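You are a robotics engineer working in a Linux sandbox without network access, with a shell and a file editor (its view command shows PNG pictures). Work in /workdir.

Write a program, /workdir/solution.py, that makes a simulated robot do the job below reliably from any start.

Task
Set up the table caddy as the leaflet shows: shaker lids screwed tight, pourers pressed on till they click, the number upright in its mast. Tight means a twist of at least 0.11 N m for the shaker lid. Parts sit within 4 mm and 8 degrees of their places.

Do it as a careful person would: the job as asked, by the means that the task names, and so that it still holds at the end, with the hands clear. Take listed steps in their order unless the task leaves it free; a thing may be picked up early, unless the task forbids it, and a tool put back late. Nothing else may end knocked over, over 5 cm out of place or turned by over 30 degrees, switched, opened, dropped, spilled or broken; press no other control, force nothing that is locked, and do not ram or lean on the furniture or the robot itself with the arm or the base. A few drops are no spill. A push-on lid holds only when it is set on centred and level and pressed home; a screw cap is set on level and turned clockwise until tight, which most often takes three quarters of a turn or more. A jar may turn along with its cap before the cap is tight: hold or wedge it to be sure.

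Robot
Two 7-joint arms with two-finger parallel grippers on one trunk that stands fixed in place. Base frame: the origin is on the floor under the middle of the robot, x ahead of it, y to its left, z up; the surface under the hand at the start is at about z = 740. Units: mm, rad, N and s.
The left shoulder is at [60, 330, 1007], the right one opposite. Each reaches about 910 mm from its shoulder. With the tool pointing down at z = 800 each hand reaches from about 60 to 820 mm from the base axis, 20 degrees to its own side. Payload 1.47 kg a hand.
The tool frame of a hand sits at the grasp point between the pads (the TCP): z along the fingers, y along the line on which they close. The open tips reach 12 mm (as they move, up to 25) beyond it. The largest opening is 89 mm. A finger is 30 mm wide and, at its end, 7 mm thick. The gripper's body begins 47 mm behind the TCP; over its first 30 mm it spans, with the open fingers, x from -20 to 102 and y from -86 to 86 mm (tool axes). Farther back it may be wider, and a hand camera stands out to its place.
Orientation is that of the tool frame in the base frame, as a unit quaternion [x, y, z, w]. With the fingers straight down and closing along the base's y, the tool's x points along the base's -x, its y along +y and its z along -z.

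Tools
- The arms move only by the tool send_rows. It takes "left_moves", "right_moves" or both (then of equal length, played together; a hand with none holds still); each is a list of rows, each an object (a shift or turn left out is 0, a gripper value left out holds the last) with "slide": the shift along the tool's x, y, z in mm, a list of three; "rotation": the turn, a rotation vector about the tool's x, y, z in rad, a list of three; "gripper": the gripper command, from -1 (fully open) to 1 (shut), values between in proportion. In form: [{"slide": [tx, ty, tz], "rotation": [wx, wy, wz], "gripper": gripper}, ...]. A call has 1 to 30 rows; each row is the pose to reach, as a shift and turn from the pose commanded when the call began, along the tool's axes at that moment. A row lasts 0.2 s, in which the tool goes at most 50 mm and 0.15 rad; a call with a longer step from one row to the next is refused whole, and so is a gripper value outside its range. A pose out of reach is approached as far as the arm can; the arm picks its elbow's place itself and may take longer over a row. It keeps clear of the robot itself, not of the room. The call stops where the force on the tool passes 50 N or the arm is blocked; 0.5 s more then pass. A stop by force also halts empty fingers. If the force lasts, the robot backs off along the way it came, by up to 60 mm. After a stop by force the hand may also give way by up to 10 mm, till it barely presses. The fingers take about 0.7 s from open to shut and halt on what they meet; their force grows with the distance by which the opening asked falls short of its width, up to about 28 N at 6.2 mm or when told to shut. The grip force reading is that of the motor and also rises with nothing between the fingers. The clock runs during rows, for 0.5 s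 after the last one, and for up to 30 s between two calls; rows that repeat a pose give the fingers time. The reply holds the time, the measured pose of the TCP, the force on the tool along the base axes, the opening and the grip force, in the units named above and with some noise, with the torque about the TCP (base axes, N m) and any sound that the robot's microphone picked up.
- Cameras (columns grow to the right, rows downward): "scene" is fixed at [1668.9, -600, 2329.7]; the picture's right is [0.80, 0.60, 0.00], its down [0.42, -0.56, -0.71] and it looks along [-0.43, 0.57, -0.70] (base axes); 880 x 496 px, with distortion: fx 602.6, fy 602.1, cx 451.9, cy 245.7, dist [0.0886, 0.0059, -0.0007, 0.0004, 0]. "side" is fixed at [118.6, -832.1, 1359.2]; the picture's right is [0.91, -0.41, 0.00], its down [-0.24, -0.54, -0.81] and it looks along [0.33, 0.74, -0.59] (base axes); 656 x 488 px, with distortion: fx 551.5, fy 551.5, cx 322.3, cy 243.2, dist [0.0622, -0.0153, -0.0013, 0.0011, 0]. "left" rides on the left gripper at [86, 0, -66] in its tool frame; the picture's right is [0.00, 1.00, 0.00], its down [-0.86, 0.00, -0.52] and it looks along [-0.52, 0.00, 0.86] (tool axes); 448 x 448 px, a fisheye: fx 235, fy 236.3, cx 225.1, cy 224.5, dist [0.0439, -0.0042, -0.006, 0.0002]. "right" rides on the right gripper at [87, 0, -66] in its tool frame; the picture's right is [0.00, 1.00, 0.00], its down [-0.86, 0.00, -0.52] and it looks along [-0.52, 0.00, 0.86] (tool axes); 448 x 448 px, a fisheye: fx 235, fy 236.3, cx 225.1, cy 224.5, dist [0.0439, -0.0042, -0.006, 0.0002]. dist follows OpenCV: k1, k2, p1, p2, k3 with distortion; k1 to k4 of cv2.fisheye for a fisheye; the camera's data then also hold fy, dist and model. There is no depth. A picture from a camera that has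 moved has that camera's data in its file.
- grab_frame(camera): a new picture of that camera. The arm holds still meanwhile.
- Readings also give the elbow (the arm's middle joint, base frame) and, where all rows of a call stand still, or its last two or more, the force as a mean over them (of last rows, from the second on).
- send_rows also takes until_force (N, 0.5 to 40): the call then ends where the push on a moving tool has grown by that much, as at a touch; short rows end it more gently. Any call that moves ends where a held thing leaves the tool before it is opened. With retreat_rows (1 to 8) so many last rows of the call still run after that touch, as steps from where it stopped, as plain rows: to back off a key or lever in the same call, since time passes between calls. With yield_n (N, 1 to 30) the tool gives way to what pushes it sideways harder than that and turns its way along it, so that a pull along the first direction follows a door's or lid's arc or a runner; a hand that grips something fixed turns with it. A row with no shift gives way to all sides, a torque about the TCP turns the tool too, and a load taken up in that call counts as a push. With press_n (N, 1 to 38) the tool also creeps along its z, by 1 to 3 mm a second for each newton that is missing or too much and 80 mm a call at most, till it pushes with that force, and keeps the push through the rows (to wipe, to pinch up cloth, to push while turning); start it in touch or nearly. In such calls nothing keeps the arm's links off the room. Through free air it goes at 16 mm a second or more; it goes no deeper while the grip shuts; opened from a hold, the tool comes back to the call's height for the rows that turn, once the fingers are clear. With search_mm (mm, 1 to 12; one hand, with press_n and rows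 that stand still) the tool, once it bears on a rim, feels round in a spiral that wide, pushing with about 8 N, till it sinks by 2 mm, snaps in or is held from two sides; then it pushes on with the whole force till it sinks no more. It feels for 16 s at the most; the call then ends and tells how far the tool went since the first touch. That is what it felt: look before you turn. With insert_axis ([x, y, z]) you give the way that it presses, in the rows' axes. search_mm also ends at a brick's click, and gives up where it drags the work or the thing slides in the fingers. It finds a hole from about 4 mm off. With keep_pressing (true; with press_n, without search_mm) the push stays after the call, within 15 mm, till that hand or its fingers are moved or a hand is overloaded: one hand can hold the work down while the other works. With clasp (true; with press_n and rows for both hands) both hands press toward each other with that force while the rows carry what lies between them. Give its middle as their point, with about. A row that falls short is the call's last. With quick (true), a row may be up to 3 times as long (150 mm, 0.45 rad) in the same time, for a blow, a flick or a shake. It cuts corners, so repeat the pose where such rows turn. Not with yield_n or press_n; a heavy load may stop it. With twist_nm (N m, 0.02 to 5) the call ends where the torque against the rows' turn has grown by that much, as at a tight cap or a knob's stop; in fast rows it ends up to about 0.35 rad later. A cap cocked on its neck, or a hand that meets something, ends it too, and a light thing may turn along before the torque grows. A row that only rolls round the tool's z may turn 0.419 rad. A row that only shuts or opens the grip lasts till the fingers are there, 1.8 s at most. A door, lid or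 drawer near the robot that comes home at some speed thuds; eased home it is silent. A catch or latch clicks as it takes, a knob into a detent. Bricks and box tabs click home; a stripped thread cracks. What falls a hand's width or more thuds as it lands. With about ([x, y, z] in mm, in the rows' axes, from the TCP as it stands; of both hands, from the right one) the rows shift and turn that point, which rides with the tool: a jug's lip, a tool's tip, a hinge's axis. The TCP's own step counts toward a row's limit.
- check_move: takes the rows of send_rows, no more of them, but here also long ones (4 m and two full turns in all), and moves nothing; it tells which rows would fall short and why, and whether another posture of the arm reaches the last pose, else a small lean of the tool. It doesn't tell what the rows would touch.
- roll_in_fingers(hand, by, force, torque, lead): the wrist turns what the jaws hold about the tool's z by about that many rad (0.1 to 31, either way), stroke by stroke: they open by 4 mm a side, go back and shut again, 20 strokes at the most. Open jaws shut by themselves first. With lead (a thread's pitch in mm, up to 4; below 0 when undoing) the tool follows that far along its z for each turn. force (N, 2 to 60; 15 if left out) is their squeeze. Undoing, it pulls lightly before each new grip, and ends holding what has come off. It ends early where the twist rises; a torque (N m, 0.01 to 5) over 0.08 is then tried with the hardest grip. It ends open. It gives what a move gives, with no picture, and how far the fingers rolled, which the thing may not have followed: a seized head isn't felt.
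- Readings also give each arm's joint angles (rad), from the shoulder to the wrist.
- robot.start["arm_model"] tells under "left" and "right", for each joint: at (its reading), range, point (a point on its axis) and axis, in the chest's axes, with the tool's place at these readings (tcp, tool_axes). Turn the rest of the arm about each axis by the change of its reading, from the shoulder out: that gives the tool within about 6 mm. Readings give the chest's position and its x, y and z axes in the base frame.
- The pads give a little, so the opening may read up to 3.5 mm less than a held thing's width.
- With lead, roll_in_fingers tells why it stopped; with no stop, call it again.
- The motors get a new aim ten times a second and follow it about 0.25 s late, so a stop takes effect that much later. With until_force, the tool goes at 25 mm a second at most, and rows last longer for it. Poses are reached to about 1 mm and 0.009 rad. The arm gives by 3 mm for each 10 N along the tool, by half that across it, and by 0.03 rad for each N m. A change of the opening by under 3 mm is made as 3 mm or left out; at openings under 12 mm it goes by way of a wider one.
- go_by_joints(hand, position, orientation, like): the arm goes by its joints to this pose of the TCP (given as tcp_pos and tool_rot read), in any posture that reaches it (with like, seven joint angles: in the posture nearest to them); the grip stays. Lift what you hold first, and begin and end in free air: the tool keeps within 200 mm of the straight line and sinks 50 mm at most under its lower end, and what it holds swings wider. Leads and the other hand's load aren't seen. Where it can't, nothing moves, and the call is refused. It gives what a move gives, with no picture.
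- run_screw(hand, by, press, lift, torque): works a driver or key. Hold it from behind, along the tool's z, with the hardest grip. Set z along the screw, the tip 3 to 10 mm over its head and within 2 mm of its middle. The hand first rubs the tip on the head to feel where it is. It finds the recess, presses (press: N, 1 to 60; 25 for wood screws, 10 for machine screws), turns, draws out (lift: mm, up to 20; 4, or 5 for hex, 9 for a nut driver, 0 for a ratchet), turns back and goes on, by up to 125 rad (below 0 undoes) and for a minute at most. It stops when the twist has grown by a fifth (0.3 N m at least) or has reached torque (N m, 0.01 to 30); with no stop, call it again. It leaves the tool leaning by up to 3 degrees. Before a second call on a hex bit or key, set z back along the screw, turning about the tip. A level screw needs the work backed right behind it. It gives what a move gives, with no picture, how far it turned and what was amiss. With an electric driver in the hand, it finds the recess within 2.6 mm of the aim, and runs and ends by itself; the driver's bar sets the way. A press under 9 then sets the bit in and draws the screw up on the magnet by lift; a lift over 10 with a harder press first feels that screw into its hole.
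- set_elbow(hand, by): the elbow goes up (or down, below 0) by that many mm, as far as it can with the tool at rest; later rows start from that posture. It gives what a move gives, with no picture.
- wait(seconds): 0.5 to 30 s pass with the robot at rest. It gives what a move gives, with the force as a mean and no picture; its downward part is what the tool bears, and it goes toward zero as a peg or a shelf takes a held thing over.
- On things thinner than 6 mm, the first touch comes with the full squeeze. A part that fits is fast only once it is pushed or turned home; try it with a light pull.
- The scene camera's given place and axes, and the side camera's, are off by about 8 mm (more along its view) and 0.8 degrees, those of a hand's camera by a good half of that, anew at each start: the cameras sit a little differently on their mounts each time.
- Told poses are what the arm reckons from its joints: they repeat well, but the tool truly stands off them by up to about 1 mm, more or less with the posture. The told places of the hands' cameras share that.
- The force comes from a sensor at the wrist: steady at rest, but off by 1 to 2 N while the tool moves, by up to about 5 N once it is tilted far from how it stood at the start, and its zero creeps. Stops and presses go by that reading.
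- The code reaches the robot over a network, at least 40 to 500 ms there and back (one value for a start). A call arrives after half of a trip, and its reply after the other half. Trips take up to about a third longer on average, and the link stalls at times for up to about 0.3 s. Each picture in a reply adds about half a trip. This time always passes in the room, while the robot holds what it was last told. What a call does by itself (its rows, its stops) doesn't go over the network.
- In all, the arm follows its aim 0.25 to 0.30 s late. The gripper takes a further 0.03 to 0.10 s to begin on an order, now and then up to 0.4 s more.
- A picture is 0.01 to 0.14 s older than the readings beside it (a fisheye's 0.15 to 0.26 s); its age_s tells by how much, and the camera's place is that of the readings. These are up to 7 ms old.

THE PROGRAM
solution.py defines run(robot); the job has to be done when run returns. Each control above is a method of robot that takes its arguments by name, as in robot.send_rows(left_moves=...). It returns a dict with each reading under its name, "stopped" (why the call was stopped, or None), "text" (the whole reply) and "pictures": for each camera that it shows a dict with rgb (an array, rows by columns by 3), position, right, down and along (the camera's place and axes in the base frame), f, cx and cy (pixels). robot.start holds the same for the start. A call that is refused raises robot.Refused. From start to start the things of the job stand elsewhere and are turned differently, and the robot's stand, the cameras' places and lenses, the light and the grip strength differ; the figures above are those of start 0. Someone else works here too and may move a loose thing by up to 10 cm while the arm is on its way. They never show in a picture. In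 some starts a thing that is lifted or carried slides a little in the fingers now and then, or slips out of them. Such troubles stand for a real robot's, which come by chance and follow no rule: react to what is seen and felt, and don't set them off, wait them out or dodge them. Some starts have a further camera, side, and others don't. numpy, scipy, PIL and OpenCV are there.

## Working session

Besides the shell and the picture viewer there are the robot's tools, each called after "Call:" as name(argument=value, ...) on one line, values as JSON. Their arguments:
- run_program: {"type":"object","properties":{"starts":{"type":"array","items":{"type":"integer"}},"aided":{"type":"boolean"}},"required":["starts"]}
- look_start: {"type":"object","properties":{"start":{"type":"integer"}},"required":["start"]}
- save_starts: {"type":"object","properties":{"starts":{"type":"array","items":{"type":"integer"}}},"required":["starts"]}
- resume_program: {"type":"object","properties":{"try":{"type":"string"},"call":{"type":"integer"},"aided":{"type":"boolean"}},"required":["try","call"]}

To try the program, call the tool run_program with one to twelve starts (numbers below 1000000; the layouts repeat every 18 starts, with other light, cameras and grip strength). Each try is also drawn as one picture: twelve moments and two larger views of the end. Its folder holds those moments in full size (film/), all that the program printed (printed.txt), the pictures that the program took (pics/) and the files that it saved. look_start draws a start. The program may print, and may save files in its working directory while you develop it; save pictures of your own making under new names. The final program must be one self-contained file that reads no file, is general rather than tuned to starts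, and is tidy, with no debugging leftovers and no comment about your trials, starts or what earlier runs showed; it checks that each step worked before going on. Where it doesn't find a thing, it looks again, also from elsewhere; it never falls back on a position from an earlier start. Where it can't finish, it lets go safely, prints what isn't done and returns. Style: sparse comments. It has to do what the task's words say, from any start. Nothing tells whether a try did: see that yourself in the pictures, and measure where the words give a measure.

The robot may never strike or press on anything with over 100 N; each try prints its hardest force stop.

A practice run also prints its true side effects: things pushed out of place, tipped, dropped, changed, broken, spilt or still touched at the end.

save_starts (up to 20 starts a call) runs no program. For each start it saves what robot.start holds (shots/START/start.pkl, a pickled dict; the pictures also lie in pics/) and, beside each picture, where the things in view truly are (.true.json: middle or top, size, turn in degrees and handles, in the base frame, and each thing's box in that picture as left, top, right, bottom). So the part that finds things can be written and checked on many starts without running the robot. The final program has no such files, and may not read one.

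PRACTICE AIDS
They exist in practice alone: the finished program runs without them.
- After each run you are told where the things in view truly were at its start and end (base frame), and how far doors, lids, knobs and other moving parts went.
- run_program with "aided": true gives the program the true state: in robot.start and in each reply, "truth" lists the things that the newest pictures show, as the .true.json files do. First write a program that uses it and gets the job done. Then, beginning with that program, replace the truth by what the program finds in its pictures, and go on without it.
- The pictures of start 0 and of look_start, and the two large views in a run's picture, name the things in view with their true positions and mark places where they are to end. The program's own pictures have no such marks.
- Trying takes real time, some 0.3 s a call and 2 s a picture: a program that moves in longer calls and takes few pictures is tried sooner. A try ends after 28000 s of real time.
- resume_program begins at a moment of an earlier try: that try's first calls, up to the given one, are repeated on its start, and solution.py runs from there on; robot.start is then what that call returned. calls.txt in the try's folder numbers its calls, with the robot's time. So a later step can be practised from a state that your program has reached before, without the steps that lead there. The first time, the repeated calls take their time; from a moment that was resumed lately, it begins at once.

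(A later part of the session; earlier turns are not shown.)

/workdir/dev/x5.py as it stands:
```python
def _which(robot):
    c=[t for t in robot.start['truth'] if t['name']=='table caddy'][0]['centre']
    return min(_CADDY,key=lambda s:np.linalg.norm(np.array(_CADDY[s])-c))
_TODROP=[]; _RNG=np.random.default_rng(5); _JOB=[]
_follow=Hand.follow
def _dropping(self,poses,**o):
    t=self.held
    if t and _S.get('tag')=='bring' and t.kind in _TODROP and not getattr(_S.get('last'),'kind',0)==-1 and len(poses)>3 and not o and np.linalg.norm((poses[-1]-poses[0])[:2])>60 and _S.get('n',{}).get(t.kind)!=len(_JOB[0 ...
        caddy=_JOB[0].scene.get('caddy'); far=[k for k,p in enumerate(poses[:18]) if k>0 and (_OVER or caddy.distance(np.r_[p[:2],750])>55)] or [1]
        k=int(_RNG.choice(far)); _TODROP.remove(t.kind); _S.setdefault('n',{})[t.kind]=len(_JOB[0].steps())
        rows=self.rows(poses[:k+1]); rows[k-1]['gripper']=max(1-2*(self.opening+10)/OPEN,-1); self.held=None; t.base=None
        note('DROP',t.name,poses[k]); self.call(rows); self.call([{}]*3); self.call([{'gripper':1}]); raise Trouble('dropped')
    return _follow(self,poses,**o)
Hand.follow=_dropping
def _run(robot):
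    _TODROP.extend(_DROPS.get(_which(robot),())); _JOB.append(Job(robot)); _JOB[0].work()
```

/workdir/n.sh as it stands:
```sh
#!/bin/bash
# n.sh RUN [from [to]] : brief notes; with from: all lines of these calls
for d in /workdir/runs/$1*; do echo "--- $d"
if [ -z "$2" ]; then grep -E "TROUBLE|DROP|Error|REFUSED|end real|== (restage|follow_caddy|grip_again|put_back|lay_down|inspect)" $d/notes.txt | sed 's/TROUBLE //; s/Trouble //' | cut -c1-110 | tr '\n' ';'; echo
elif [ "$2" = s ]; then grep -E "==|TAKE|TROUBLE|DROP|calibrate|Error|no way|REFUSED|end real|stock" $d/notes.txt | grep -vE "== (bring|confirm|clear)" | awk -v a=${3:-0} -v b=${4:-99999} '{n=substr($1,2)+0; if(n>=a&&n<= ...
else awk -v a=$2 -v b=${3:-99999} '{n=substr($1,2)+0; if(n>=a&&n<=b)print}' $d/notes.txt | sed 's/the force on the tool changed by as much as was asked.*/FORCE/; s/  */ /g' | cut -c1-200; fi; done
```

Call:
run_program(starts=[36,37,38,39,40,41,42,43,44,45,46,47], aided=true)

```text
start 36: the program ran to its end; ended at 2419 s after 1203 calls; force stops 0; side effects: none; picture: runs/035_start36/film.png
truly, at the start (base frame, mm): table caddy middle [349.0, -108.0, 756.0], turned 173.0 degrees; cheese shaker middle [357.0, 268.0, 777.0], turned 34.0 degrees; chili shaker middle [524.0, 119.0, 777.0], turned 66.0 degrees; herb shaker middle [332.0, 129.0, 777.0], turned -65.0 degrees; oil cruet middle [370.0, 24.0, 793.0], turned 67.0 degrees; vinegar cruet middle [510.0, -9.0, 793.0], turned -47.0 degrees; number mast middle [503.0, -246.0, 815.0], turned -96.0 degrees; table number card middle [494.0, -330.0, 776.0], turned -96.0 degrees; shaker lid middle [322.0, -335.0, 749.0], turned -35.0 degrees; shaker lid middle [577.0, -235.0, 749.0], turned 84.0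 degrees; shaker lid middle [410.0, -291.0, 749.0], turned -101.0 degrees; pourer middle [300.0, -265.0, 755.0], turned 7.0 degrees; pourer middle [383.0, -478.0, 755.0], turned 168.0 degrees; caddy leaflet middle [692.0, 30.0, 873.0], turned -88.0 degrees; number holder middle [498.0, -290.0, 751.0], turned -96.0 degrees
truly, at the end (base frame, mm): table caddy middle [348.0, -106.0, 756.0], turned 170.0 degrees; cheese shaker middle [421.0, -82.0, 785.0], turned 23.0 degrees; chili shaker middle [354.0, -72.0, 785.0], turned 37.0 degrees; herb shaker middle [287.0, -61.0, 785.0], turned -78.0 degrees; oil cruet middle [408.0, -154.0, 801.0], turned 60.0 degrees; vinegar cruet middle [276.0, -132.0, 801.0], turned -47.0 degrees; number mast middle [503.0, -246.0, 815.0], turned -96.0 degrees; table number card middle [494.0, -330.0, 776.0], turned -96.0 degrees; shaker lid middle [354.0, -72.0, 819.0], turned -173.0 degrees; shaker lid middle [421.0, -82.0, 819.0], turned -87.0 degrees; shaker lid middle [287.0, -61.0, 819.0], turned -116.0 degrees; pourer middle [288.0, -273.0, 755.0], turned 93.0 degrees; pourer middle [383.0, -478.0, 755.0], turned 168.0 degrees; portion collar middle [340.0, 480.0, 746.0], turned -90.0 degrees; portion collar middle [340.0, 545.0, 746.0], turned -90.0 degrees; pump knob middle [440.0, 435.0, 751.0], turned -90.0 degrees
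Trouble: the lid slipped out of the hand
Trouble: the lid is not where it was
Trouble: the place for the pourer does not keep still
Trouble: the place for the pourer does not keep still
Trouble: the place for the pourer does not keep still
Trouble: the place for the pourer does not keep still
Trouble: the place for the pourer does not keep still
Not done: pourer clicked onto the oil; pourer clicked onto the vinegar; mast in its socket; number card in the mast; final check

start 37: the program ran to its end; ended at 2535 s after 1160 calls; force stops 0; side effects: none; picture: runs/035_start37/film.png
truly, at the start (base frame, mm): table caddy middle [629.0, -37.0, 756.0], turned -91.0 degrees; cheese shaker middle [749.0, -54.0, 777.0], turned 104.0 degrees; chili shaker middle [596.0, 263.0, 777.0], turned 101.0 degrees; herb shaker middle [720.0, 145.0, 777.0], turned 130.0 degrees; oil cruet middle [488.0, -92.0, 793.0], turned 13.0 degrees; vinegar cruet middle [559.0, 170.0, 793.0], turned -119.0 degrees; number mast middle [722.0, -267.0, 815.0], turned -110.0 degrees; table number card middle [693.0, -346.0, 776.0], turned -110.0 degrees; shaker lid middle [441.0, 86.0, 749.0], turned -144.0 degrees; shaker lid middle [574.0, -315.0, 749.0], turned 63.0 degrees; shaker lid middle [483.0, -210.0, 749.0], turned -44.0 degrees; pourer middle [466.0, -442.0, 755.0], turned -171.0 degrees; pourer middle [572.0, -199.0, 755.0], turned -145.0 degrees
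truly, at the end (base frame, mm): table caddy middle [628.0, -36.0, 756.0], turned -89.0 degrees; cheese shaker middle [593.0, 33.0, 785.0], turned 54.0 degrees; chili shaker middle [592.0, -35.0, 785.0], turned 78.0 degrees; herb shaker middle [593.0, -104.0, 785.0], turned -149.0 degrees; oil cruet middle [665.0, 32.0, 801.0], turned 16.0 degrees; vinegar cruet middle [667.0, -103.0, 801.0], turned -152.0 degrees; number mast middle [666.0, -35.0, 819.0], turned -89.0 degrees; table number card middle [633.0, -12.0, 797.0], turned -77.0 degrees; shaker lid middle [593.0, 33.0, 819.0], turned 16.0 degrees; shaker lid middle [592.0, -35.0, 819.0], turned -119.0 degrees; shaker lid middle [593.0, -104.0, 819.0], turned 32.0 degrees; pourer middle [665.0, 32.0, 863.0], turned 157.0 degrees; pourer middle [667.0, -103.0, 863.0], turned -13.0 degrees; portion collar middle [540.0, 480.0, 746.0], turned -90.0 degrees; portion collar middle [540.0, 545.0, 746.0], turned -90.0 degrees; guide bush middle [550.0, 620.0, 747.0], turned -90.0 degrees
Trouble: the pourer slipped out of the hand
Trouble: the pourer does not go in
Trouble: the card is not where it was
Trouble: the card is not where it was
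Trouble: the card is not where it was
Trouble: the card is not where it was
Trouble: the card is not where it was
Not done: number card in the mast; final check

start 38: the program ran to its end; ended at 1328 s after 605 calls; force stops 0; side effects: none; picture: runs/035_start38/film.png
truly, at the start (base frame, mm): table caddy middle [580.0, 44.0, 756.0], turned 3.0 degrees; cheese shaker middle [564.0, -154.0, 777.0], turned 171.0 degrees; chili shaker middle [623.0, 350.0, 777.0], turned -175.0 degrees; herb shaker middle [654.0, -142.0, 777.0], turned 123.0 degrees; oil cruet middle [704.0, 274.0, 793.0], turned 93.0 degrees; vinegar cruet middle [753.0, 166.0, 793.0], turned -63.0 degrees; number mast middle [719.0, -248.0, 815.0], turned -79.0 degrees; table number card middle [735.0, -331.0, 776.0], turned -79.0 degrees; shaker lid middle [504.0, -320.0, 749.0], turned -142.0 degrees; shaker lid middle [502.0, -416.0, 749.0], turned -140.0 degrees; shaker lid middle [610.0, -360.0, 749.0], turned 131.0 degrees; pourer middle [530.0, -247.0, 755.0], turned 161.0 degrees; pourer middle [746.0, -98.0, 755.0], turned -55.0 degrees; number holder middle [727.0, -292.0, 751.0], turned -79.0 degrees
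truly, at the end (base frame, mm): table caddy middle [581.0, 43.0, 756.0], turned 3.0 degrees; cheese shaker middle [514.0, 4.0, 785.0], turned 148.0 degrees; chili shaker middle [582.0, 8.0, 785.0], turned 170.0 degrees; herb shaker middle [650.0, 13.0, 785.0], turned 104.0 degrees; oil cruet middle [512.0, 77.0, 801.0], turned 104.0 degrees; vinegar cruet middle [647.0, 83.0, 801.0], turned -113.0 degrees; number mast middle [719.0, -248.0, 815.0], turned -79.0 degrees; table number card middle [735.0, -331.0, 776.0], turned -79.0 degrees; shaker lid middle [582.0, 8.0, 819.0], turned 24.0 degrees; shaker lid middle [514.0, 4.0, 819.0], turned 20.0 degrees; shaker lid middle [650.0, 13.0, 819.0], turned -75.0 degrees; pourer middle [593.0, -175.0, 751.0], turned -140.0 degrees; pourer middle [512.0, 77.0, 863.0], turned 147.0 degrees; number holder middle [727.0, -292.0, 751.0], turned -79.0 degrees; caddy leaflet middle [904.0, 2.0, 873.0], turned -89.0 degrees
Trouble: the lid slipped out of the hand
Trouble: the pourer slipped out of the hand
Trouble: the left hand has no way there
Trouble: the left hand has no way there
Trouble: the left hand has no way there
Trouble: the left hand has no way there
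Trouble: the left hand has no way there
Not done: pourer clicked onto the vinegar; mast in its socket; number card in the mast; final check

start 39: the program ran to its end; ended at 1464 s after 737 calls; force stops 0; side effects: none; picture: runs/035_start39/film.png
truly, at the start (base frame, mm): table caddy middle [498.0, -48.0, 756.0], turned 88.0 degrees; cheese shaker middle [489.0, 168.0, 777.0], turned 15.0 degrees; chili shaker middle [412.0, 196.0, 777.0], turned -75.0 degrees; herb shaker middle [283.0, 123.0, 777.0], turned 125.0 degrees; oil cruet middle [359.0, 62.0, 793.0], turned 22.0 degrees; vinegar cruet middle [310.0, 210.0, 793.0], turned 14.0 degrees; number mast middle [505.0, -220.0, 815.0], turned -90.0 degrees; table number card middle [505.0, -305.0, 776.0], turned -90.0 degrees; shaker lid middle [330.0, -439.0, 749.0], turned -76.0 degrees; shaker lid middle [376.0, -269.0, 749.0], turned 50.0 degrees; shaker lid middle [328.0, -33.0, 749.0], turned 146.0 degrees; pourer middle [269.0, -279.0, 755.0], turned -43.0 degrees; pourer middle [627.0, -269.0, 755.0], turned 25.0 degrees; caddy leaflet middle [688.0, 18.0, 873.0], turned -91.0 degrees; number holder middle [505.0, -265.0, 751.0], turned -90.0 degrees; pump knob middle [440.0, 435.0, 751.0], turned -90.0 degrees
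truly, at the end (base frame, mm): table caddy middle [497.0, -47.0, 756.0], turned 89.0 degrees; cheese shaker middle [532.0, -115.0, 785.0], turned 169.0 degrees; chili shaker middle [532.0, -47.0, 785.0], turned -104.0 degrees; herb shaker middle [535.0, 21.0, 785.0], turned -103.0 degrees; oil cruet middle [460.0, -114.0, 801.0], turned 21.0 degrees; vinegar cruet middle [462.0, 21.0, 801.0], turned 20.0 degrees; number mast middle [505.0, -220.0, 815.0], turned -90.0 degrees; table number card middle [505.0, -305.0, 776.0], turned -90.0 degrees; shaker lid middle [535.0, 21.0, 819.0], turned -5.0 degrees; shaker lid middle [532.0, -115.0, 819.0], turned -9.0 degrees; shaker lid middle [532.0, -47.0, 819.0], turned -45.0 degrees; pourer middle [460.0, -114.0, 863.0], turned 130.0 degrees; pourer middle [678.0, -290.0, 755.0], turned -65.0 degrees; portion collar middle [340.0, 480.0, 746.0], turned -90.0 degrees; portion collar middle [340.0, 545.0, 746.0], turned -90.0 degrees; pump knob middle [440.0, 435.0, 751.0], turned -90.0 degrees
Trouble: the pourer slipped out of the hand
Trouble: the right hand was stopped: stopped in row 7 (right hand): the force on the tool changed by as much as was asked; the commanded pose now lies on the row's line, as far along as the tool got
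Trouble: the right hand was stopped: stopped in row 10 (right hand): the force on the tool changed by as much as was asked; the commanded pose now lies on the row's line, as far along as the tool got
Trouble: the right hand was stopped: stopped in row 7 (right hand): the force on the tool changed by as much as was asked; the commanded pose now lies on the row's line, as far along as the tool got
Trouble: the pourer is not where it was
Not done: pourer clicked onto the vinegar; mast in its socket; number card in the mast; final check

start 40: the program ran to its end; ended at 1273 s after 586 calls; force stops 0; side effects: none; picture: runs/035_start40/film.png
truly, at the start (base frame, mm): table caddy middle [419.0, -40.0, 756.0], turned -150.0 degrees; cheese shaker middle [293.0, 213.0, 777.0], turned 8.0 degrees; chili shaker middle [376.0, 371.0, 777.0], turned -93.0 degrees; herb shaker middle [448.0, 259.0, 777.0], turned 90.0 degrees; oil cruet middle [361.0, 131.0, 793.0], turned -132.0 degrees; vinegar cruet middle [508.0, 146.0, 793.0], turned 117.0 degrees; number mast middle [430.0, -216.0, 815.0], turned -80.0 degrees; table number card middle [444.0, -300.0, 776.0], turned -80.0 degrees; shaker lid middle [300.0, -250.0, 749.0], turned 151.0 degrees; shaker lid middle [420.0, -445.0, 749.0], turned 55.0 degrees; shaker lid middle [630.0, -216.0, 749.0], turned -75.0 degrees; pourer middle [525.0, -316.0, 755.0], turned -115.0 degrees; pourer middle [303.0, -398.0, 755.0], turned -170.0 degrees; caddy leaflet middle [678.0, 62.0, 873.0], turned -88.0 degrees; number holder middle [437.0, -260.0, 751.0], turned -80.0 degrees
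truly, at the end (base frame, mm): table caddy middle [420.0, -41.0, 756.0], turned -150.0 degrees; cheese shaker middle [462.0, 24.0, 785.0], turned -27.0 degrees; chili shaker middle [403.0, -10.0, 785.0], turned -96.0 degrees; herb shaker middle [343.0, -43.0, 785.0], turned 85.0 degrees; oil cruet middle [497.0, -39.0, 801.0], turned -132.0 degrees; vinegar cruet middle [379.0, -105.0, 801.0], turned 117.0 degrees; number mast middle [439.0, -73.0, 818.0], turned -151.0 degrees; table number card middle [439.0, -72.0, 907.0], turned -152.0 degrees; shaker lid middle [462.0, 24.0, 819.0], turned -39.0 degrees; shaker lid middle [343.0, -43.0, 819.0], turned -56.0 degrees; shaker lid middle [403.0, -10.0, 819.0], turned -128.0 degrees; pourer middle [497.0, -39.0, 863.0], turned -80.0 degrees; pourer middle [379.0, -105.0, 863.0], turned 116.0 degrees; portion collar middle [340.0, 480.0, 746.0], turned -90.0 degrees; portion collar middle [340.0, 545.0, 746.0], turned -90.0 degrees; pump knob middle [440.0, 435.0, 751.0], turned -90.0 degrees

start 41: the program ran to its end; ended at 1468 s after 703 calls; force stops 0; side effects: none; picture: runs/035_start41/film.png
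truly, at the start (base frame, mm): table caddy middle [529.0, -35.0, 756.0], turned -5.0 degrees; cheese shaker middle [465.0, 223.0, 777.0], turned 91.0 degrees; chili shaker middle [600.0, 302.0, 777.0], turned -168.0 degrees; herb shaker middle [455.0, 112.0, 777.0], turned -141.0 degrees; oil cruet middle [364.0, 71.0, 793.0], turned -53.0 degrees; vinegar cruet middle [615.0, 152.0, 793.0], turned 76.0 degrees; number mast middle [619.0, -264.0, 815.0], turned -84.0 degrees; table number card middle [628.0, -348.0, 776.0], turned -84.0 degrees; shaker lid middle [411.0, -302.0, 749.0], turned -172.0 degrees; shaker lid middle [720.0, -290.0, 749.0], turned 153.0 degrees; shaker lid middle [413.0, -388.0, 749.0], turned 9.0 degrees; pourer middle [427.0, -187.0, 755.0], turned 160.0 degrees; pourer middle [487.0, -321.0, 755.0], turned -170.0 degrees; caddy leaflet middle [779.0, -11.0, 873.0], turned -90.0 degrees; number holder middle [623.0, -308.0, 751.0], turned -84.0 degrees; pump knob middle [540.0, 435.0, 751.0], turned -90.0 degrees
truly, at the end (base frame, mm): table caddy middle [529.0, -34.0, 756.0], turned -5.0 degrees; cheese shaker middle [459.0, -61.0, 785.0], turned 72.0 degrees; chili shaker middle [526.0, -67.0, 785.0], turned -175.0 degrees; herb shaker middle [595.0, -74.0, 785.0], turned -153.0 degrees; oil cruet middle [465.0, 9.0, 801.0], turned -32.0 degrees; vinegar cruet middle [601.0, -2.0, 801.0], turned 77.0 degrees; number mast middle [533.0, 4.0, 818.0], turned -4.0 degrees; table number card middle [533.0, 6.0, 907.0], turned -4.0 degrees; shaker lid middle [595.0, -74.0, 819.0], turned 14.0 degrees; shaker lid middle [459.0, -61.0, 819.0], turned 35.0 degrees; shaker lid middle [526.0, -67.0, 819.0], turned -128.0 degrees; pourer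 middle [601.0, -2.0, 863.0], turned 122.0 degrees; pourer middle [465.0, 9.0, 863.0], turned 100.0 degrees; portion collar middle [440.0, 480.0, 746.0], turned -90.0 degrees; portion collar middle [440.0, 545.0, 746.0], turned -90.0 degrees; guide bush middle [450.0, 620.0, 747.0], turned -90.0 degrees
Trouble: the pourer does not go in

start 42: the program ran to its end; ended at 2280 s after 1221 calls; force stops 0; side effects: none; picture: runs/035_start42/film.png
truly, at the start (base frame, mm): table caddy middle [641.0, -28.0, 756.0], turned -88.0 degrees; cheese shaker middle [436.0, 6.0, 777.0], turned -124.0 degrees; chili shaker middle [651.0, 210.0, 777.0], turned -128.0 degrees; herb shaker middle [488.0, 218.0, 777.0], turned -85.0 degrees; oil cruet middle [484.0, 112.0, 793.0], turned 174.0 degrees; vinegar cruet middle [627.0, 303.0, 793.0], turned 180.0 degrees; number mast middle [697.0, -199.0, 815.0], turned -98.0 degrees; table number card middle [685.0, -283.0, 776.0], turned -98.0 degrees; shaker lid middle [578.0, -369.0, 749.0], turned 10.0 degrees; shaker lid middle [474.0, -254.0, 749.0], turned -98.0 degrees; shaker lid middle [471.0, -138.0, 749.0], turned 103.0 degrees; pourer middle [403.0, -180.0, 755.0], turned 169.0 degrees; pourer middle [554.0, -276.0, 755.0], turned -174.0 degrees; number holder middle [691.0, -244.0, 751.0], turned -98.0 degrees
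truly, at the end (base frame, mm): table caddy middle [640.0, -28.0, 756.0], turned -88.0 degrees; cheese shaker middle [603.0, 40.0, 785.0], turned 167.0 degrees; chili shaker middle [605.0, -29.0, 785.0], turned 12.0 degrees; herb shaker middle [609.0, -96.0, 785.0], turned -36.0 degrees; oil cruet middle [676.0, 41.0, 801.0], turned 176.0 degrees; vinegar cruet middle [679.0, -94.0, 801.0], turned -123.0 degrees; number mast middle [697.0, -199.0, 815.0], turned -98.0 degrees; table number card middle [685.0, -283.0, 776.0], turned -98.0 degrees; shaker lid middle [603.0, 40.0, 819.0], turned 151.0 degrees; shaker lid middle [605.0, -29.0, 819.0], turned 5.0 degrees; shaker lid middle [609.0, -96.0, 819.0], turned 47.0 degrees; pourer middle [621.0, -288.0, 751.0], turned 19.0 degrees; pourer middle [676.0, 41.0, 863.0], turned 1.0 degrees; portion collar middle [490.0, 480.0, 746.0], turned -90.0 degrees; portion collar middle [490.0, 545.0, 746.0], turned -90.0 degrees; guide bush middle [500.0, 620.0, 747.0], turned -90.0 degrees
Trouble: dropped
Trouble: the chili is not where it was
Trouble: dropped
Trouble: dropped
Trouble: dropped
Trouble: the pourer does not sit in its place
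Trouble: no grasp takes the pourer to its place
Trouble: no grasp takes the pourer to its place
Trouble: no grasp takes the pourer to its place
Trouble: no grasp takes the pourer to its place
Not done: pourer clicked onto the vinegar; mast in its socket; number card in the mast; final check

start 43: the program ran to its end; ended at 2488 s after 1178 calls; force stops 0; side effects: none; picture: runs/035_start43/film.png
truly, at the start (base frame, mm): table caddy middle [555.0, 10.0, 756.0], turned 152.0 degrees; cheese shaker middle [512.0, 208.0, 777.0], turned 1.0 degrees; chili shaker middle [686.0, 284.0, 777.0], turned -38.0 degrees; herb shaker middle [658.0, 205.0, 777.0], turned -74.0 degrees; oil cruet middle [737.0, 82.0, 793.0], turned -31.0 degrees; vinegar cruet middle [741.0, -21.0, 793.0], turned 54.0 degrees; number mast middle [716.0, -255.0, 815.0], turned -91.0 degrees; table number card middle [715.0, -340.0, 776.0], turned -91.0 degrees; shaker lid middle [619.0, -186.0, 749.0], turned -92.0 degrees; shaker lid middle [849.0, -277.0, 749.0], turned -2.0 degrees; shaker lid middle [697.0, -474.0, 749.0], turned 106.0 degrees; pourer middle [604.0, -290.0, 755.0], turned -43.0 degrees; pourer middle [478.0, -166.0, 755.0], turned -38.0 degrees
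truly, at the end (base frame, mm): table caddy middle [555.0, 9.0, 756.0], turned 152.0 degrees; cheese shaker middle [632.0, 8.0, 785.0], turned -85.0 degrees; chili shaker middle [572.0, 41.0, 785.0], turned -43.0 degrees; herb shaker middle [511.0, 72.0, 785.0], turned -86.0 degrees; oil cruet middle [598.0, -55.0, 801.0], turned -105.0 degrees; vinegar cruet middle [479.0, 10.0, 801.0], turned 124.0 degrees; number mast middle [581.0, -103.0, 779.0], turned -72.0 degrees; table number card middle [715.0, -340.0, 776.0], turned -91.0 degrees; shaker lid middle [572.0, 41.0, 819.0], turned 122.0 degrees; shaker lid middle [511.0, 72.0, 819.0], turned -21.0 degrees; shaker lid middle [632.0, 8.0, 819.0], turned -154.0 degrees; pourer middle [479.0, 10.0, 863.0], turned 150.0 degrees; pourer middle [598.0, -55.0, 863.0], turned -80.0 degrees; portion collar middle [540.0, 480.0, 746.0], turned -90.0 degrees; portion collar middle [540.0, 545.0, 746.0], turned -90.0 degrees; guide bush middle [550.0, 620.0, 747.0], turned -90.0 degrees
Trouble: dropped
Trouble: dropped
Trouble: the lid slipped out of the hand
Trouble: dropped
Trouble: not found: oil
Trouble: dropped
Trouble: not found: mast
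Trouble: not found: mast
Trouble: not found: mast
Trouble: not found: mast
Not done: mast in its socket; number card in the mast; final check

start 44: the program ran to its end; ended at 1324 s after 635 calls; force stops 0; side effects: none; picture: runs/035_start44/film.png
truly, at the start (base frame, mm): table caddy middle [644.0, 13.0, 756.0], turned -176.0 degrees; cheese shaker middle [494.0, 170.0, 777.0], turned 57.0 degrees; chili shaker middle [741.0, 277.0, 777.0], turned -10.0 degrees; herb shaker middle [595.0, 196.0, 777.0], turned 107.0 degrees; oil cruet middle [564.0, 320.0, 793.0], turned -176.0 degrees; vinegar cruet middle [760.0, 164.0, 793.0], turned 6.0 degrees; number mast middle [738.0, -148.0, 815.0], turned -110.0 degrees; table number card middle [708.0, -227.0, 776.0], turned -110.0 degrees; shaker lid middle [557.0, -333.0, 749.0], turned 17.0 degrees; shaker lid middle [669.0, -414.0, 749.0], turned -80.0 degrees; shaker lid middle [470.0, -65.0, 749.0], turned 7.0 degrees; pourer middle [521.0, -448.0, 755.0], turned 137.0 degrees; pourer middle [569.0, -165.0, 755.0], turned 63.0 degrees
truly, at the end (base frame, mm): table caddy middle [644.0, 14.0, 756.0], turned -176.0 degrees; cheese shaker middle [710.0, 54.0, 785.0], turned 37.0 degrees; chili shaker middle [642.0, 49.0, 785.0], turned -10.0 degrees; herb shaker middle [574.0, 44.0, 785.0], turned 103.0 degrees; oil cruet middle [693.0, 220.0, 760.0], turned 116.0 degrees; vinegar cruet middle [760.0, 164.0, 793.0], turned 6.0 degrees; number mast middle [738.0, -148.0, 815.0], turned -110.0 degrees; table number card middle [708.0, -227.0, 776.0], turned -110.0 degrees; shaker lid middle [574.0, 44.0, 819.0], turned -167.0 degrees; shaker lid middle [642.0, 49.0,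 819.0], turned 90.0 degrees; shaker lid middle [710.0, 54.0, 819.0], turned 168.0 degrees; pourer middle [521.0, -448.0, 755.0], turned 137.0 degrees; pourer middle [569.0, -165.0, 755.0], turned 63.0 degrees; portion collar middle [540.0, 480.0, 746.0], turned -90.0 degrees; portion collar middle [540.0, 545.0, 746.0], turned -90.0 degrees; guide bush middle [550.0, 620.0, 747.0], turned -90.0 degrees
Trouble: the cheese is not where it was
Trouble: dropped
Trouble: no grasp takes the oil to its place
Trouble: no grasp takes the oil to its place
Trouble: no grasp takes the oil to its place
Trouble: no grasp takes the oil to its place
Not done: oil cruet in its well; vinegar cruet in its well; pourer clicked onto the oil; pourer clicked onto the vinegar; mast in its socket; number card in the mast; final check

start 45: the program did not end by itself; ended at 76 s after 57 calls; force stops 0; side effects: none; picture: runs/035_start45/film.png
truly, at the start (base frame, mm): table caddy middle [672.0, -42.0, 756.0], turned -91.0 degrees; cheese shaker middle [481.0, 7.0, 777.0], turned 160.0 degrees; chili shaker middle [585.0, 366.0, 777.0], turned 129.0 degrees; herb shaker middle [715.0, 173.0, 777.0], turned -41.0 degrees; oil cruet middle [793.0, 273.0, 793.0], turned 173.0 degrees; vinegar cruet middle [592.0, 150.0, 793.0], turned 120.0 degrees; number mast middle [638.0, -214.0, 815.0], turned -88.0 degrees; table number card middle [642.0, -299.0, 776.0], turned -88.0 degrees; shaker lid middle [512.0, -441.0, 749.0], turned 38.0 degrees; shaker lid middle [620.0, -447.0, 749.0], turned -30.0 degrees; shaker lid middle [810.0, -284.0, 749.0], turned 9.0 degrees; pourer middle [541.0, -158.0, 755.0], turned 162.0 degrees; pourer middle [547.0, -239.0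, 755.0], turned 55.0 degrees; number holder middle [640.0, -259.0, 751.0], turned -88.0 degrees
truly, at the end (base frame, mm): table caddy middle [672.0, -42.0, 756.0], turned -91.0 degrees; cheese shaker middle [481.0, 7.0, 777.0], turned 160.0 degrees; chili shaker middle [585.0, 366.0, 777.0], turned 129.0 degrees; herb shaker middle [715.0, 173.0, 777.0], turned -41.0 degrees; oil cruet middle [793.0, 273.0, 793.0], turned 173.0 degrees; vinegar cruet middle [592.0, 150.0, 793.0], turned 120.0 degrees; number mast middle [638.0, -214.0, 815.0], turned -88.0 degrees; table number card middle [642.0, -299.0, 776.0], turned -88.0 degrees; shaker lid middle [512.0, -441.0, 749.0], turned 38.0 degrees; shaker lid middle [620.0, -447.0, 749.0], turned -30.0 degrees; shaker lid middle [810.0, -284.0, 749.0], turned 9.0 degrees; pourer middle [541.0, -158.0, 755.0], turned 162.0 degrees; pourer middle [547.0, -239.0, 755.0], turned 55.0 degrees; number holder middle [640.0, -259.0, 751.0], turned -88.0 degrees; portion collar middle [540.0, 480.0, 746.0], turned -90.0 degrees; portion collar middle [540.0, 545.0, 746.0], turned -90.0 degrees

start 46: the program ran to its end; ended at 1588 s after 709 calls; force stops 0; side effects: none; picture: runs/035_start46/film.png
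truly, at the start (base frame, mm): table caddy middle [513.0, -77.0, 756.0], turned -157.0 degrees; cheese shaker middle [473.0, 332.0, 777.0], turned -149.0 degrees; chili shaker middle [523.0, 191.0, 777.0], turned 154.0 degrees; herb shaker middle [636.0, 86.0, 777.0], turned 25.0 degrees; oil cruet middle [514.0, 109.0, 793.0], turned -145.0 degrees; vinegar cruet middle [445.0, 207.0, 793.0], turned -121.0 degrees; number mast middle [683.0, -138.0, 815.0], turned -92.0 degrees; table number card middle [680.0, -223.0, 776.0], turned -92.0 degrees; shaker lid middle [548.0, -379.0, 749.0], turned 23.0 degrees; shaker lid middle [472.0, -324.0, 749.0], turned -179.0 degrees; shaker lid middle [591.0, -281.0, 749.0], turned 152.0 degrees; pourer middle [499.0, -231.0, 755.0], turned -21.0 degrees; pourer middle [385.0, -238.0, 755.0], turned -159.0 degrees; caddy leaflet middle [843.0, 24.0, 873.0], turned -91.0 degrees; number holder middle [681.0, -183.0, 751.0], turned -92.0 degrees
truly, at the end (base frame, mm): table caddy middle [514.0, -77.0, 756.0], turned -157.0 degrees; cheese shaker middle [563.0, -16.0, 785.0], turned -169.0 degrees; chili shaker middle [499.0, -45.0, 785.0], turned 144.0 degrees; herb shaker middle [437.0, -71.0, 785.0], turned 26.0 degrees; oil cruet middle [514.0, 109.0, 793.0], turned -145.0 degrees; vinegar cruet middle [445.0, 207.0, 793.0], turned -121.0 degrees; number mast middle [683.0, -138.0, 815.0], turned -92.0 degrees; table number card middle [680.0, -223.0, 776.0], turned -92.0 degrees; shaker lid middle [563.0, -16.0, 819.0], turned -177.0 degrees; shaker lid middle [499.0, -45.0, 819.0], turned -15.0 degrees; shaker lid middle [619.0, -180.0, 749.0], turned 126.0 degrees; pourer middle [499.0, -231.0, 755.0], turned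 -21.0 degrees; pourer middle [385.0, -238.0, 755.0], turned -159.0 degrees; portion collar middle [490.0, 480.0, 746.0], turned -90.0 degrees; portion collar middle [490.0, 545.0, 746.0], turned -90.0 degrees; guide bush middle [500.0, 620.0, 747.0], turned -90.0 degrees
Trouble: the chili is not where it was
Trouble: dropped
Trouble: dropped
Trouble: no grasp takes the lid to its place
Trouble: no grasp takes the lid to its place
Trouble: no grasp takes the lid to its place
Trouble: no grasp takes the lid to its place
Trouble: no grasp takes the lid to its place
Not done: lid tight on the herbs; oil cruet in its well; vinegar cruet in its well; pourer clicked onto the oil; pourer clicked onto the vinegar; mast in its socket; number card in the mast; final check

start 47: the program ran to its end; ended at 1830 s after 926 calls; force stops 0; side effects: tc oil broken; picture: runs/035_start47/film.png
truly, at the start (base frame, mm): table caddy middle [691.0, -72.0, 756.0], turned 91.0 degrees; cheese shaker middle [683.0, 161.0, 777.0], turned -29.0 degrees; chili shaker middle [598.0, 321.0, 777.0], turned -148.0 degrees; herb shaker middle [732.0, 285.0, 777.0], turned 131.0 degrees; oil cruet middle [513.0, 173.0, 793.0], turned 89.0 degrees; vinegar cruet middle [520.0, 30.0, 793.0], turned -72.0 degrees; number mast middle [704.0, -237.0, 815.0], turned -98.0 degrees; table number card middle [692.0, -321.0, 776.0], turned -98.0 degrees; shaker lid middle [743.0, -418.0, 749.0], turned 73.0 degrees; shaker lid middle [849.0, -204.0, 749.0], turned 140.0 degrees; shaker lid middle [572.0, -270.0, 749.0], turned 29.0 degrees; pourer middle [537.0, -151.0, 755.0], turned 42.0 degrees; pourer middle [547.0, -85.0, 755.0], turned 143.0 degrees; number holder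 middle [697.0, -282.0, 751.0], turned -98.0 degrees
truly, at the end (base frame, mm): table caddy middle [677.0, -71.0, 756.0], turned 90.0 degrees; cheese shaker middle [713.0, -138.0, 785.0], turned -170.0 degrees; chili shaker middle [711.0, -70.0, 785.0], turned 55.0 degrees; herb shaker middle [711.0, -4.0, 785.0], turned -145.0 degrees; oil cruet middle [12359.0, -17813.0, -59949.0], turned 74.0 degrees; vinegar cruet middle [520.0, 30.0, 793.0], turned -72.0 degrees; number mast middle [704.0, -237.0, 815.0], turned -98.0 degrees; table number card middle [692.0, -321.0, 776.0], turned -98.0 degrees; shaker lid middle [713.0, -138.0, 819.0], turned -154.0 degrees; shaker lid middle [711.0, -4.0, 819.0], turned 149.0 degrees; shaker lid middle [711.0, -70.0, 819.0], turned 42.0 degrees; pourer middle [537.0, -151.0, 755.0], turned 42.0 degrees; pourer middle [547.0, -85.0, 755.0], turned 143.0 degrees; portion collar middle [590.0, 480.0, 746.0], turned -90.0 degrees; portion collar middle [590.0, 545.0, 746.0], turned -90.0 degrees
Trouble: dropped
Trouble: the herbs cannot be set down as it is held
Trouble: dropped
Trouble: not found: oil
Trouble: not found: oil
Trouble: not found: oil
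Trouble: not found: oil
Not done: oil cruet in its well; vinegar cruet in its well; pourer clicked onto the oil; pourer clicked onto the vinegar; mast in its socket; number card in the mast; final check
```

```bash
cd /workdir
tail -3 runs/035_start45/notes.txt | cut -c1-300; cat runs/035_start45/printed.txt | tail -5; ls runs/035_start45; grep -h -B4 "slipped" runs/035*/notes.txt | grep -E "> [lr]|TROUBLE|==" | grep -v seconds | sed 's/  */ /g' | cut -c1-130; grep -h "end real" runs/035*/notes.txt | tr '\n' ' '
```

```text
[56 76s]    > r 10  [ 560.  -359.5 1009.5] -134.8 0.1 F [0.0, 0.0, 0.0] Tz -0.01 w 88.7 j67 [1.237, 2.295]  
[57 76s]   look 12
[57 76s] calibrate [ 2.5 -1.6  0.  -0.1  0.6  0.2] [671.9 -42.    4.7] [0.19, 0.16, 0.24, 0.2, 0.25, 0.27]
calls.txt
film
film.png
notes.txt
pics
printed.txt
solution.py
[281 570s] > l 5 [ 408.7 -290.1 794.6] -40.1 7.9 F [-0.2, 0.8, -0.1] Tz -0.01 w 46.4 j67 [0.949, 0.534] 
[281 570s] == bring left 
[283 572s] > l 4 [ 408.5 -289.9 851.1] -40.0 7.9 F [-0.9, 1.2, -0.3] Tz 0.01 w 0.0 j67 [1.052, 0.513] the held thing left the tool
[284 574s] TROUBLE Trouble the lid slipped out of the hand
[428 932s] == put_down right 
[430 934s] > r 4 [ 581.8 -191.1 829.9] -144.1 0.1 F [-0.2, 0.2, -0.6] Tz -0.01 w 29.6 j67 [0.815, 2.824] 
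[431 937s] > r 11 [ 564.6 -253.5 807.8] -80.0 0.3 F [-0.2, 0.6, -0.2] Tz -0.01 w 0.0 j67 [0.717, 1.672] the held thing left the to
[432 939s] TROUBLE Trouble the pourer slipped out of the hand
[142 280s] == bring right 
[144 282s] > r 4 [ 609.2 -359.9 845.9] 30.3 0.1 F [0.6, -0.4, -0.7] Tz -0.01 w 45.9 j67 [1.108, -0.059] 
[145 284s] > r 16 [ 581.2 -286.3 845.8] 30.0 0.1 F [0.6, -0.8, -0.3] Tz -0.02 w 0.0 j67 [1.065, 0.099] the held thing left the too
[146 286s] TROUBLE Trouble the lid slipped out of the hand
[596 1310s] == put_down left 
[598 1312s] > l 3 [ 489.5 -205. 810.6] -7.0 32.1 F [1.1, -0.2, -0.1] Tz 0.0 w 29.7 j67 [0.674, 1.56] 
[599 1315s] > l 8 [ 605.2 -148.5 810.3] 20.1 6.2 F [0.9, 0.4, -0.1] Tz -0.01 w 0.0 j67 [1.257, 1.236] the held thing left the tool
[600 1317s] TROUBLE Trouble the pourer slipped out of the hand
[476 934s] > r 5 [ 613. -274.3 795.1] 23.4 -0.0 F [0.0, -0.2, 0.0] Tz 0.01 w 29.7 j67 [0.761, -0.4] 
[476 934s] == put_down right 
[478 936s] > r 7 [ 612.3 -274.4 939.8] 23.4 -0.0 F [-0.2, -0.1, 0.2] Tz 0.01 w 0.0 j67 [1.108, -0.354] the held thing left the too
[479 938s] TROUBLE Trouble the pourer slipped out of the hand
[495 1037s] > r 3 [544.2 209.5 809.9] -20.0 55.2 F [1.0, 1.8, -1.3] Tz -0.24 w 46.4 j67 [1.374, 2.061] 
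[496 1043s] > r 22 [429.5 203. 821.8] 111.2 -7.1 F [-0.5, 0.4, -0.9] Tz 0.01 w 46.4 j67 [1.415, -0.527] 
[497 1046s] > r 11 [557.9 201.1 811.2] 169.9 -35.1 F [0.3, 1.0, -0.6] Tz -0.08 w 0.0 j67 [1.21, -1.374] the held thing left the to
[498 1048s] TROUBLE Trouble the lid slipped out of the hand
[1203 2419s] end real 3754 [1160 2535s] end real 3832 [605 1328s] end real 2207 [737 1464s] end real 2297 [586 1273s] end real 2160 [703 1468s] end real 2540 [1221 2280s] end real 3453 [1178 2488s] end real 3684 [635 1324s] end real 2212 [709 1588s] end real 2453 [926 1830s] end real 2952 
```

```bash
cd /workdir && ./n.sh 035_start36 s 400 720 | cut -c1-200; n=$(grep -m1 "does not keep" runs/035_start36/notes.txt | sed 's/\[\([0-9]*\).*/\1/'); ./n.sh 035_start36 $((n-12)) $n
```

```text
--- /workdir/runs/035_start36
[431 851s] stock [] caddy(349,-109) leaflet(601,27) holder(498,-291) chili*(354,-74) cheese*(421,-83) herbs*(286,-65) mast*(503,-246) card*(494,-330) lid*(421,-83) lid*(354,-74) oil(370,25) vinegar(51
[431 851s] == screw_lid herbs
[431 851s] == restage lid 
[431 851s] == restage lid 
[432 851s] TAKE lid right cost 1.2 yaw -20 lean 55 set -20
[442 901s] == put_down right  
[450 918s] == restage lid 
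[451 918s] TAKE lid right cost 1.2 yaw 340 lean 55 set -20
[462 939s] == put_down right  
[471 956s] TAKE lid right cost 0.6 yaw 20 lean 0 set 20
[489 989s] == tighten right 
[518 1066s] == draw_tight right   
[536 1095s] == seat_jar oil
[537 1095s] TAKE oil right cost 0.2 yaw 80 lean 0 set 80
[560 1143s] == seat_jar vinegar
[564 1154s] TAKE vinegar left cost 0.1 yaw -100 lean 0 set -100
[589 1206s] == press_pourer oil
[590 1206s] TAKE pourer left cost 3.3 yaw 9 lean -28 set 30
[606 1237s] TROUBLE Lost the caddy is not where it was
[606 1237s] == follow_caddy left
[617 1259s] TROUBLE Lost the caddy is not where it was
[617 1259s] == follow_caddy left
[628 1280s] TROUBLE Lost the caddy is not where it was
[628 1280s] == follow_caddy left
[639 1300s] TROUBLE Lost the caddy is not where it was
[639 1300s] == follow_caddy left
[650 1322s] TROUBLE Lost the caddy is not where it was
[650 1322s] == follow_caddy left
[657 1332s] TROUBLE Trouble the place for the pourer does not keep still
[657 1332s] == put_back left
[720 1444s] stock [] caddy(348,-106) leaflet(600,27) holder(499,-290) chili*(354,-71) cheese*(421,-83) herbs*(288,-59) mast*(503,-245) card*(494,-330) lid*(421,-83) lid*(354,-71) oil*(409,-154) vinega
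[720 1444s] == press_pourer oil
--- /workdir/runs/035_start36
[645 1311s] > l 6 [ 297.1 -56.7 1000.1] -0.0 9.9 F [-1.2, 0.2, -0.7] Tz 0.0 w 29.6 j67 [1.101, 1.241] 
[646 1311s] look 98
[648 1318s] > l 11 [ 398.3 -159.5 919.2] 29.9 62.1 F [-1.7, 0.9, -1.3] Tz -0.21 w 29.6 j67 [1.29, 2.054] 
[649 1322s] > l 10 {'until_force': 12} [ 397.9 -159.5 881.8] 30.0 62.0 F [-1.6, 0.7, -0.5] Tz -0.18 w 29.6 j67 [1.248, 2.103] 
[650 1322s] look 99
[650 1322s] HELD 292 pourer v 99 0.71 0.70 0.57 0.61 0.51 0.49 d [0.4 0.1 0.1] err [-1.3 -1.5 2.7] tilt 0.2/3
[650 1322s] fit 303 caddy v 99 (12, 12, 0, 0, 0, 4) score 0.72 seen 0.06 d [1.3 0.1 0. ] err [-1.7 -0. 0. ] tilt 0.0/0
[650 1322s] fit 304 caddy v 99 (2.5, 2.5, 2.5, 0, 0, 0.6666666666666666) score 0.64 seen 0.04 d [ 0.4 -1.5 -2.7] err [-0.5 1.4 -2.7] tilt 0.0/0
[650 1322s] TROUBLE Lost the caddy is not where it was
[650 1322s] == follow_caddy left
[651 1325s] > l 8 [ 398.3 -159.2 981.8] 29.9 62.0 F [-1.4, 1.0, -1.6] Tz -0.2 w 29.6 j67 [1.365, 1.963] 
[653 1329s] > l 11 [ 297.4 -156.3 999.9] -0.1 10.2 F [-0.9, 0.7, -0.7] Tz -0.01 w 29.6 j67 [1.131, 1.175] 
[654 1329s] look 100
[656 1332s] > l 6 [297.3 -56. 998.7] -0.1 10.3 F [-1.2, 0.2, -0.6] Tz 0.0 w 29.6 j67 [1.096, 1.255] 
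[657 1332s] look 101
[657 1332s] TROUBLE Trouble the place for the pourer does not keep still
[657 1332s] == clear
[657 1332s] == put_back left
```

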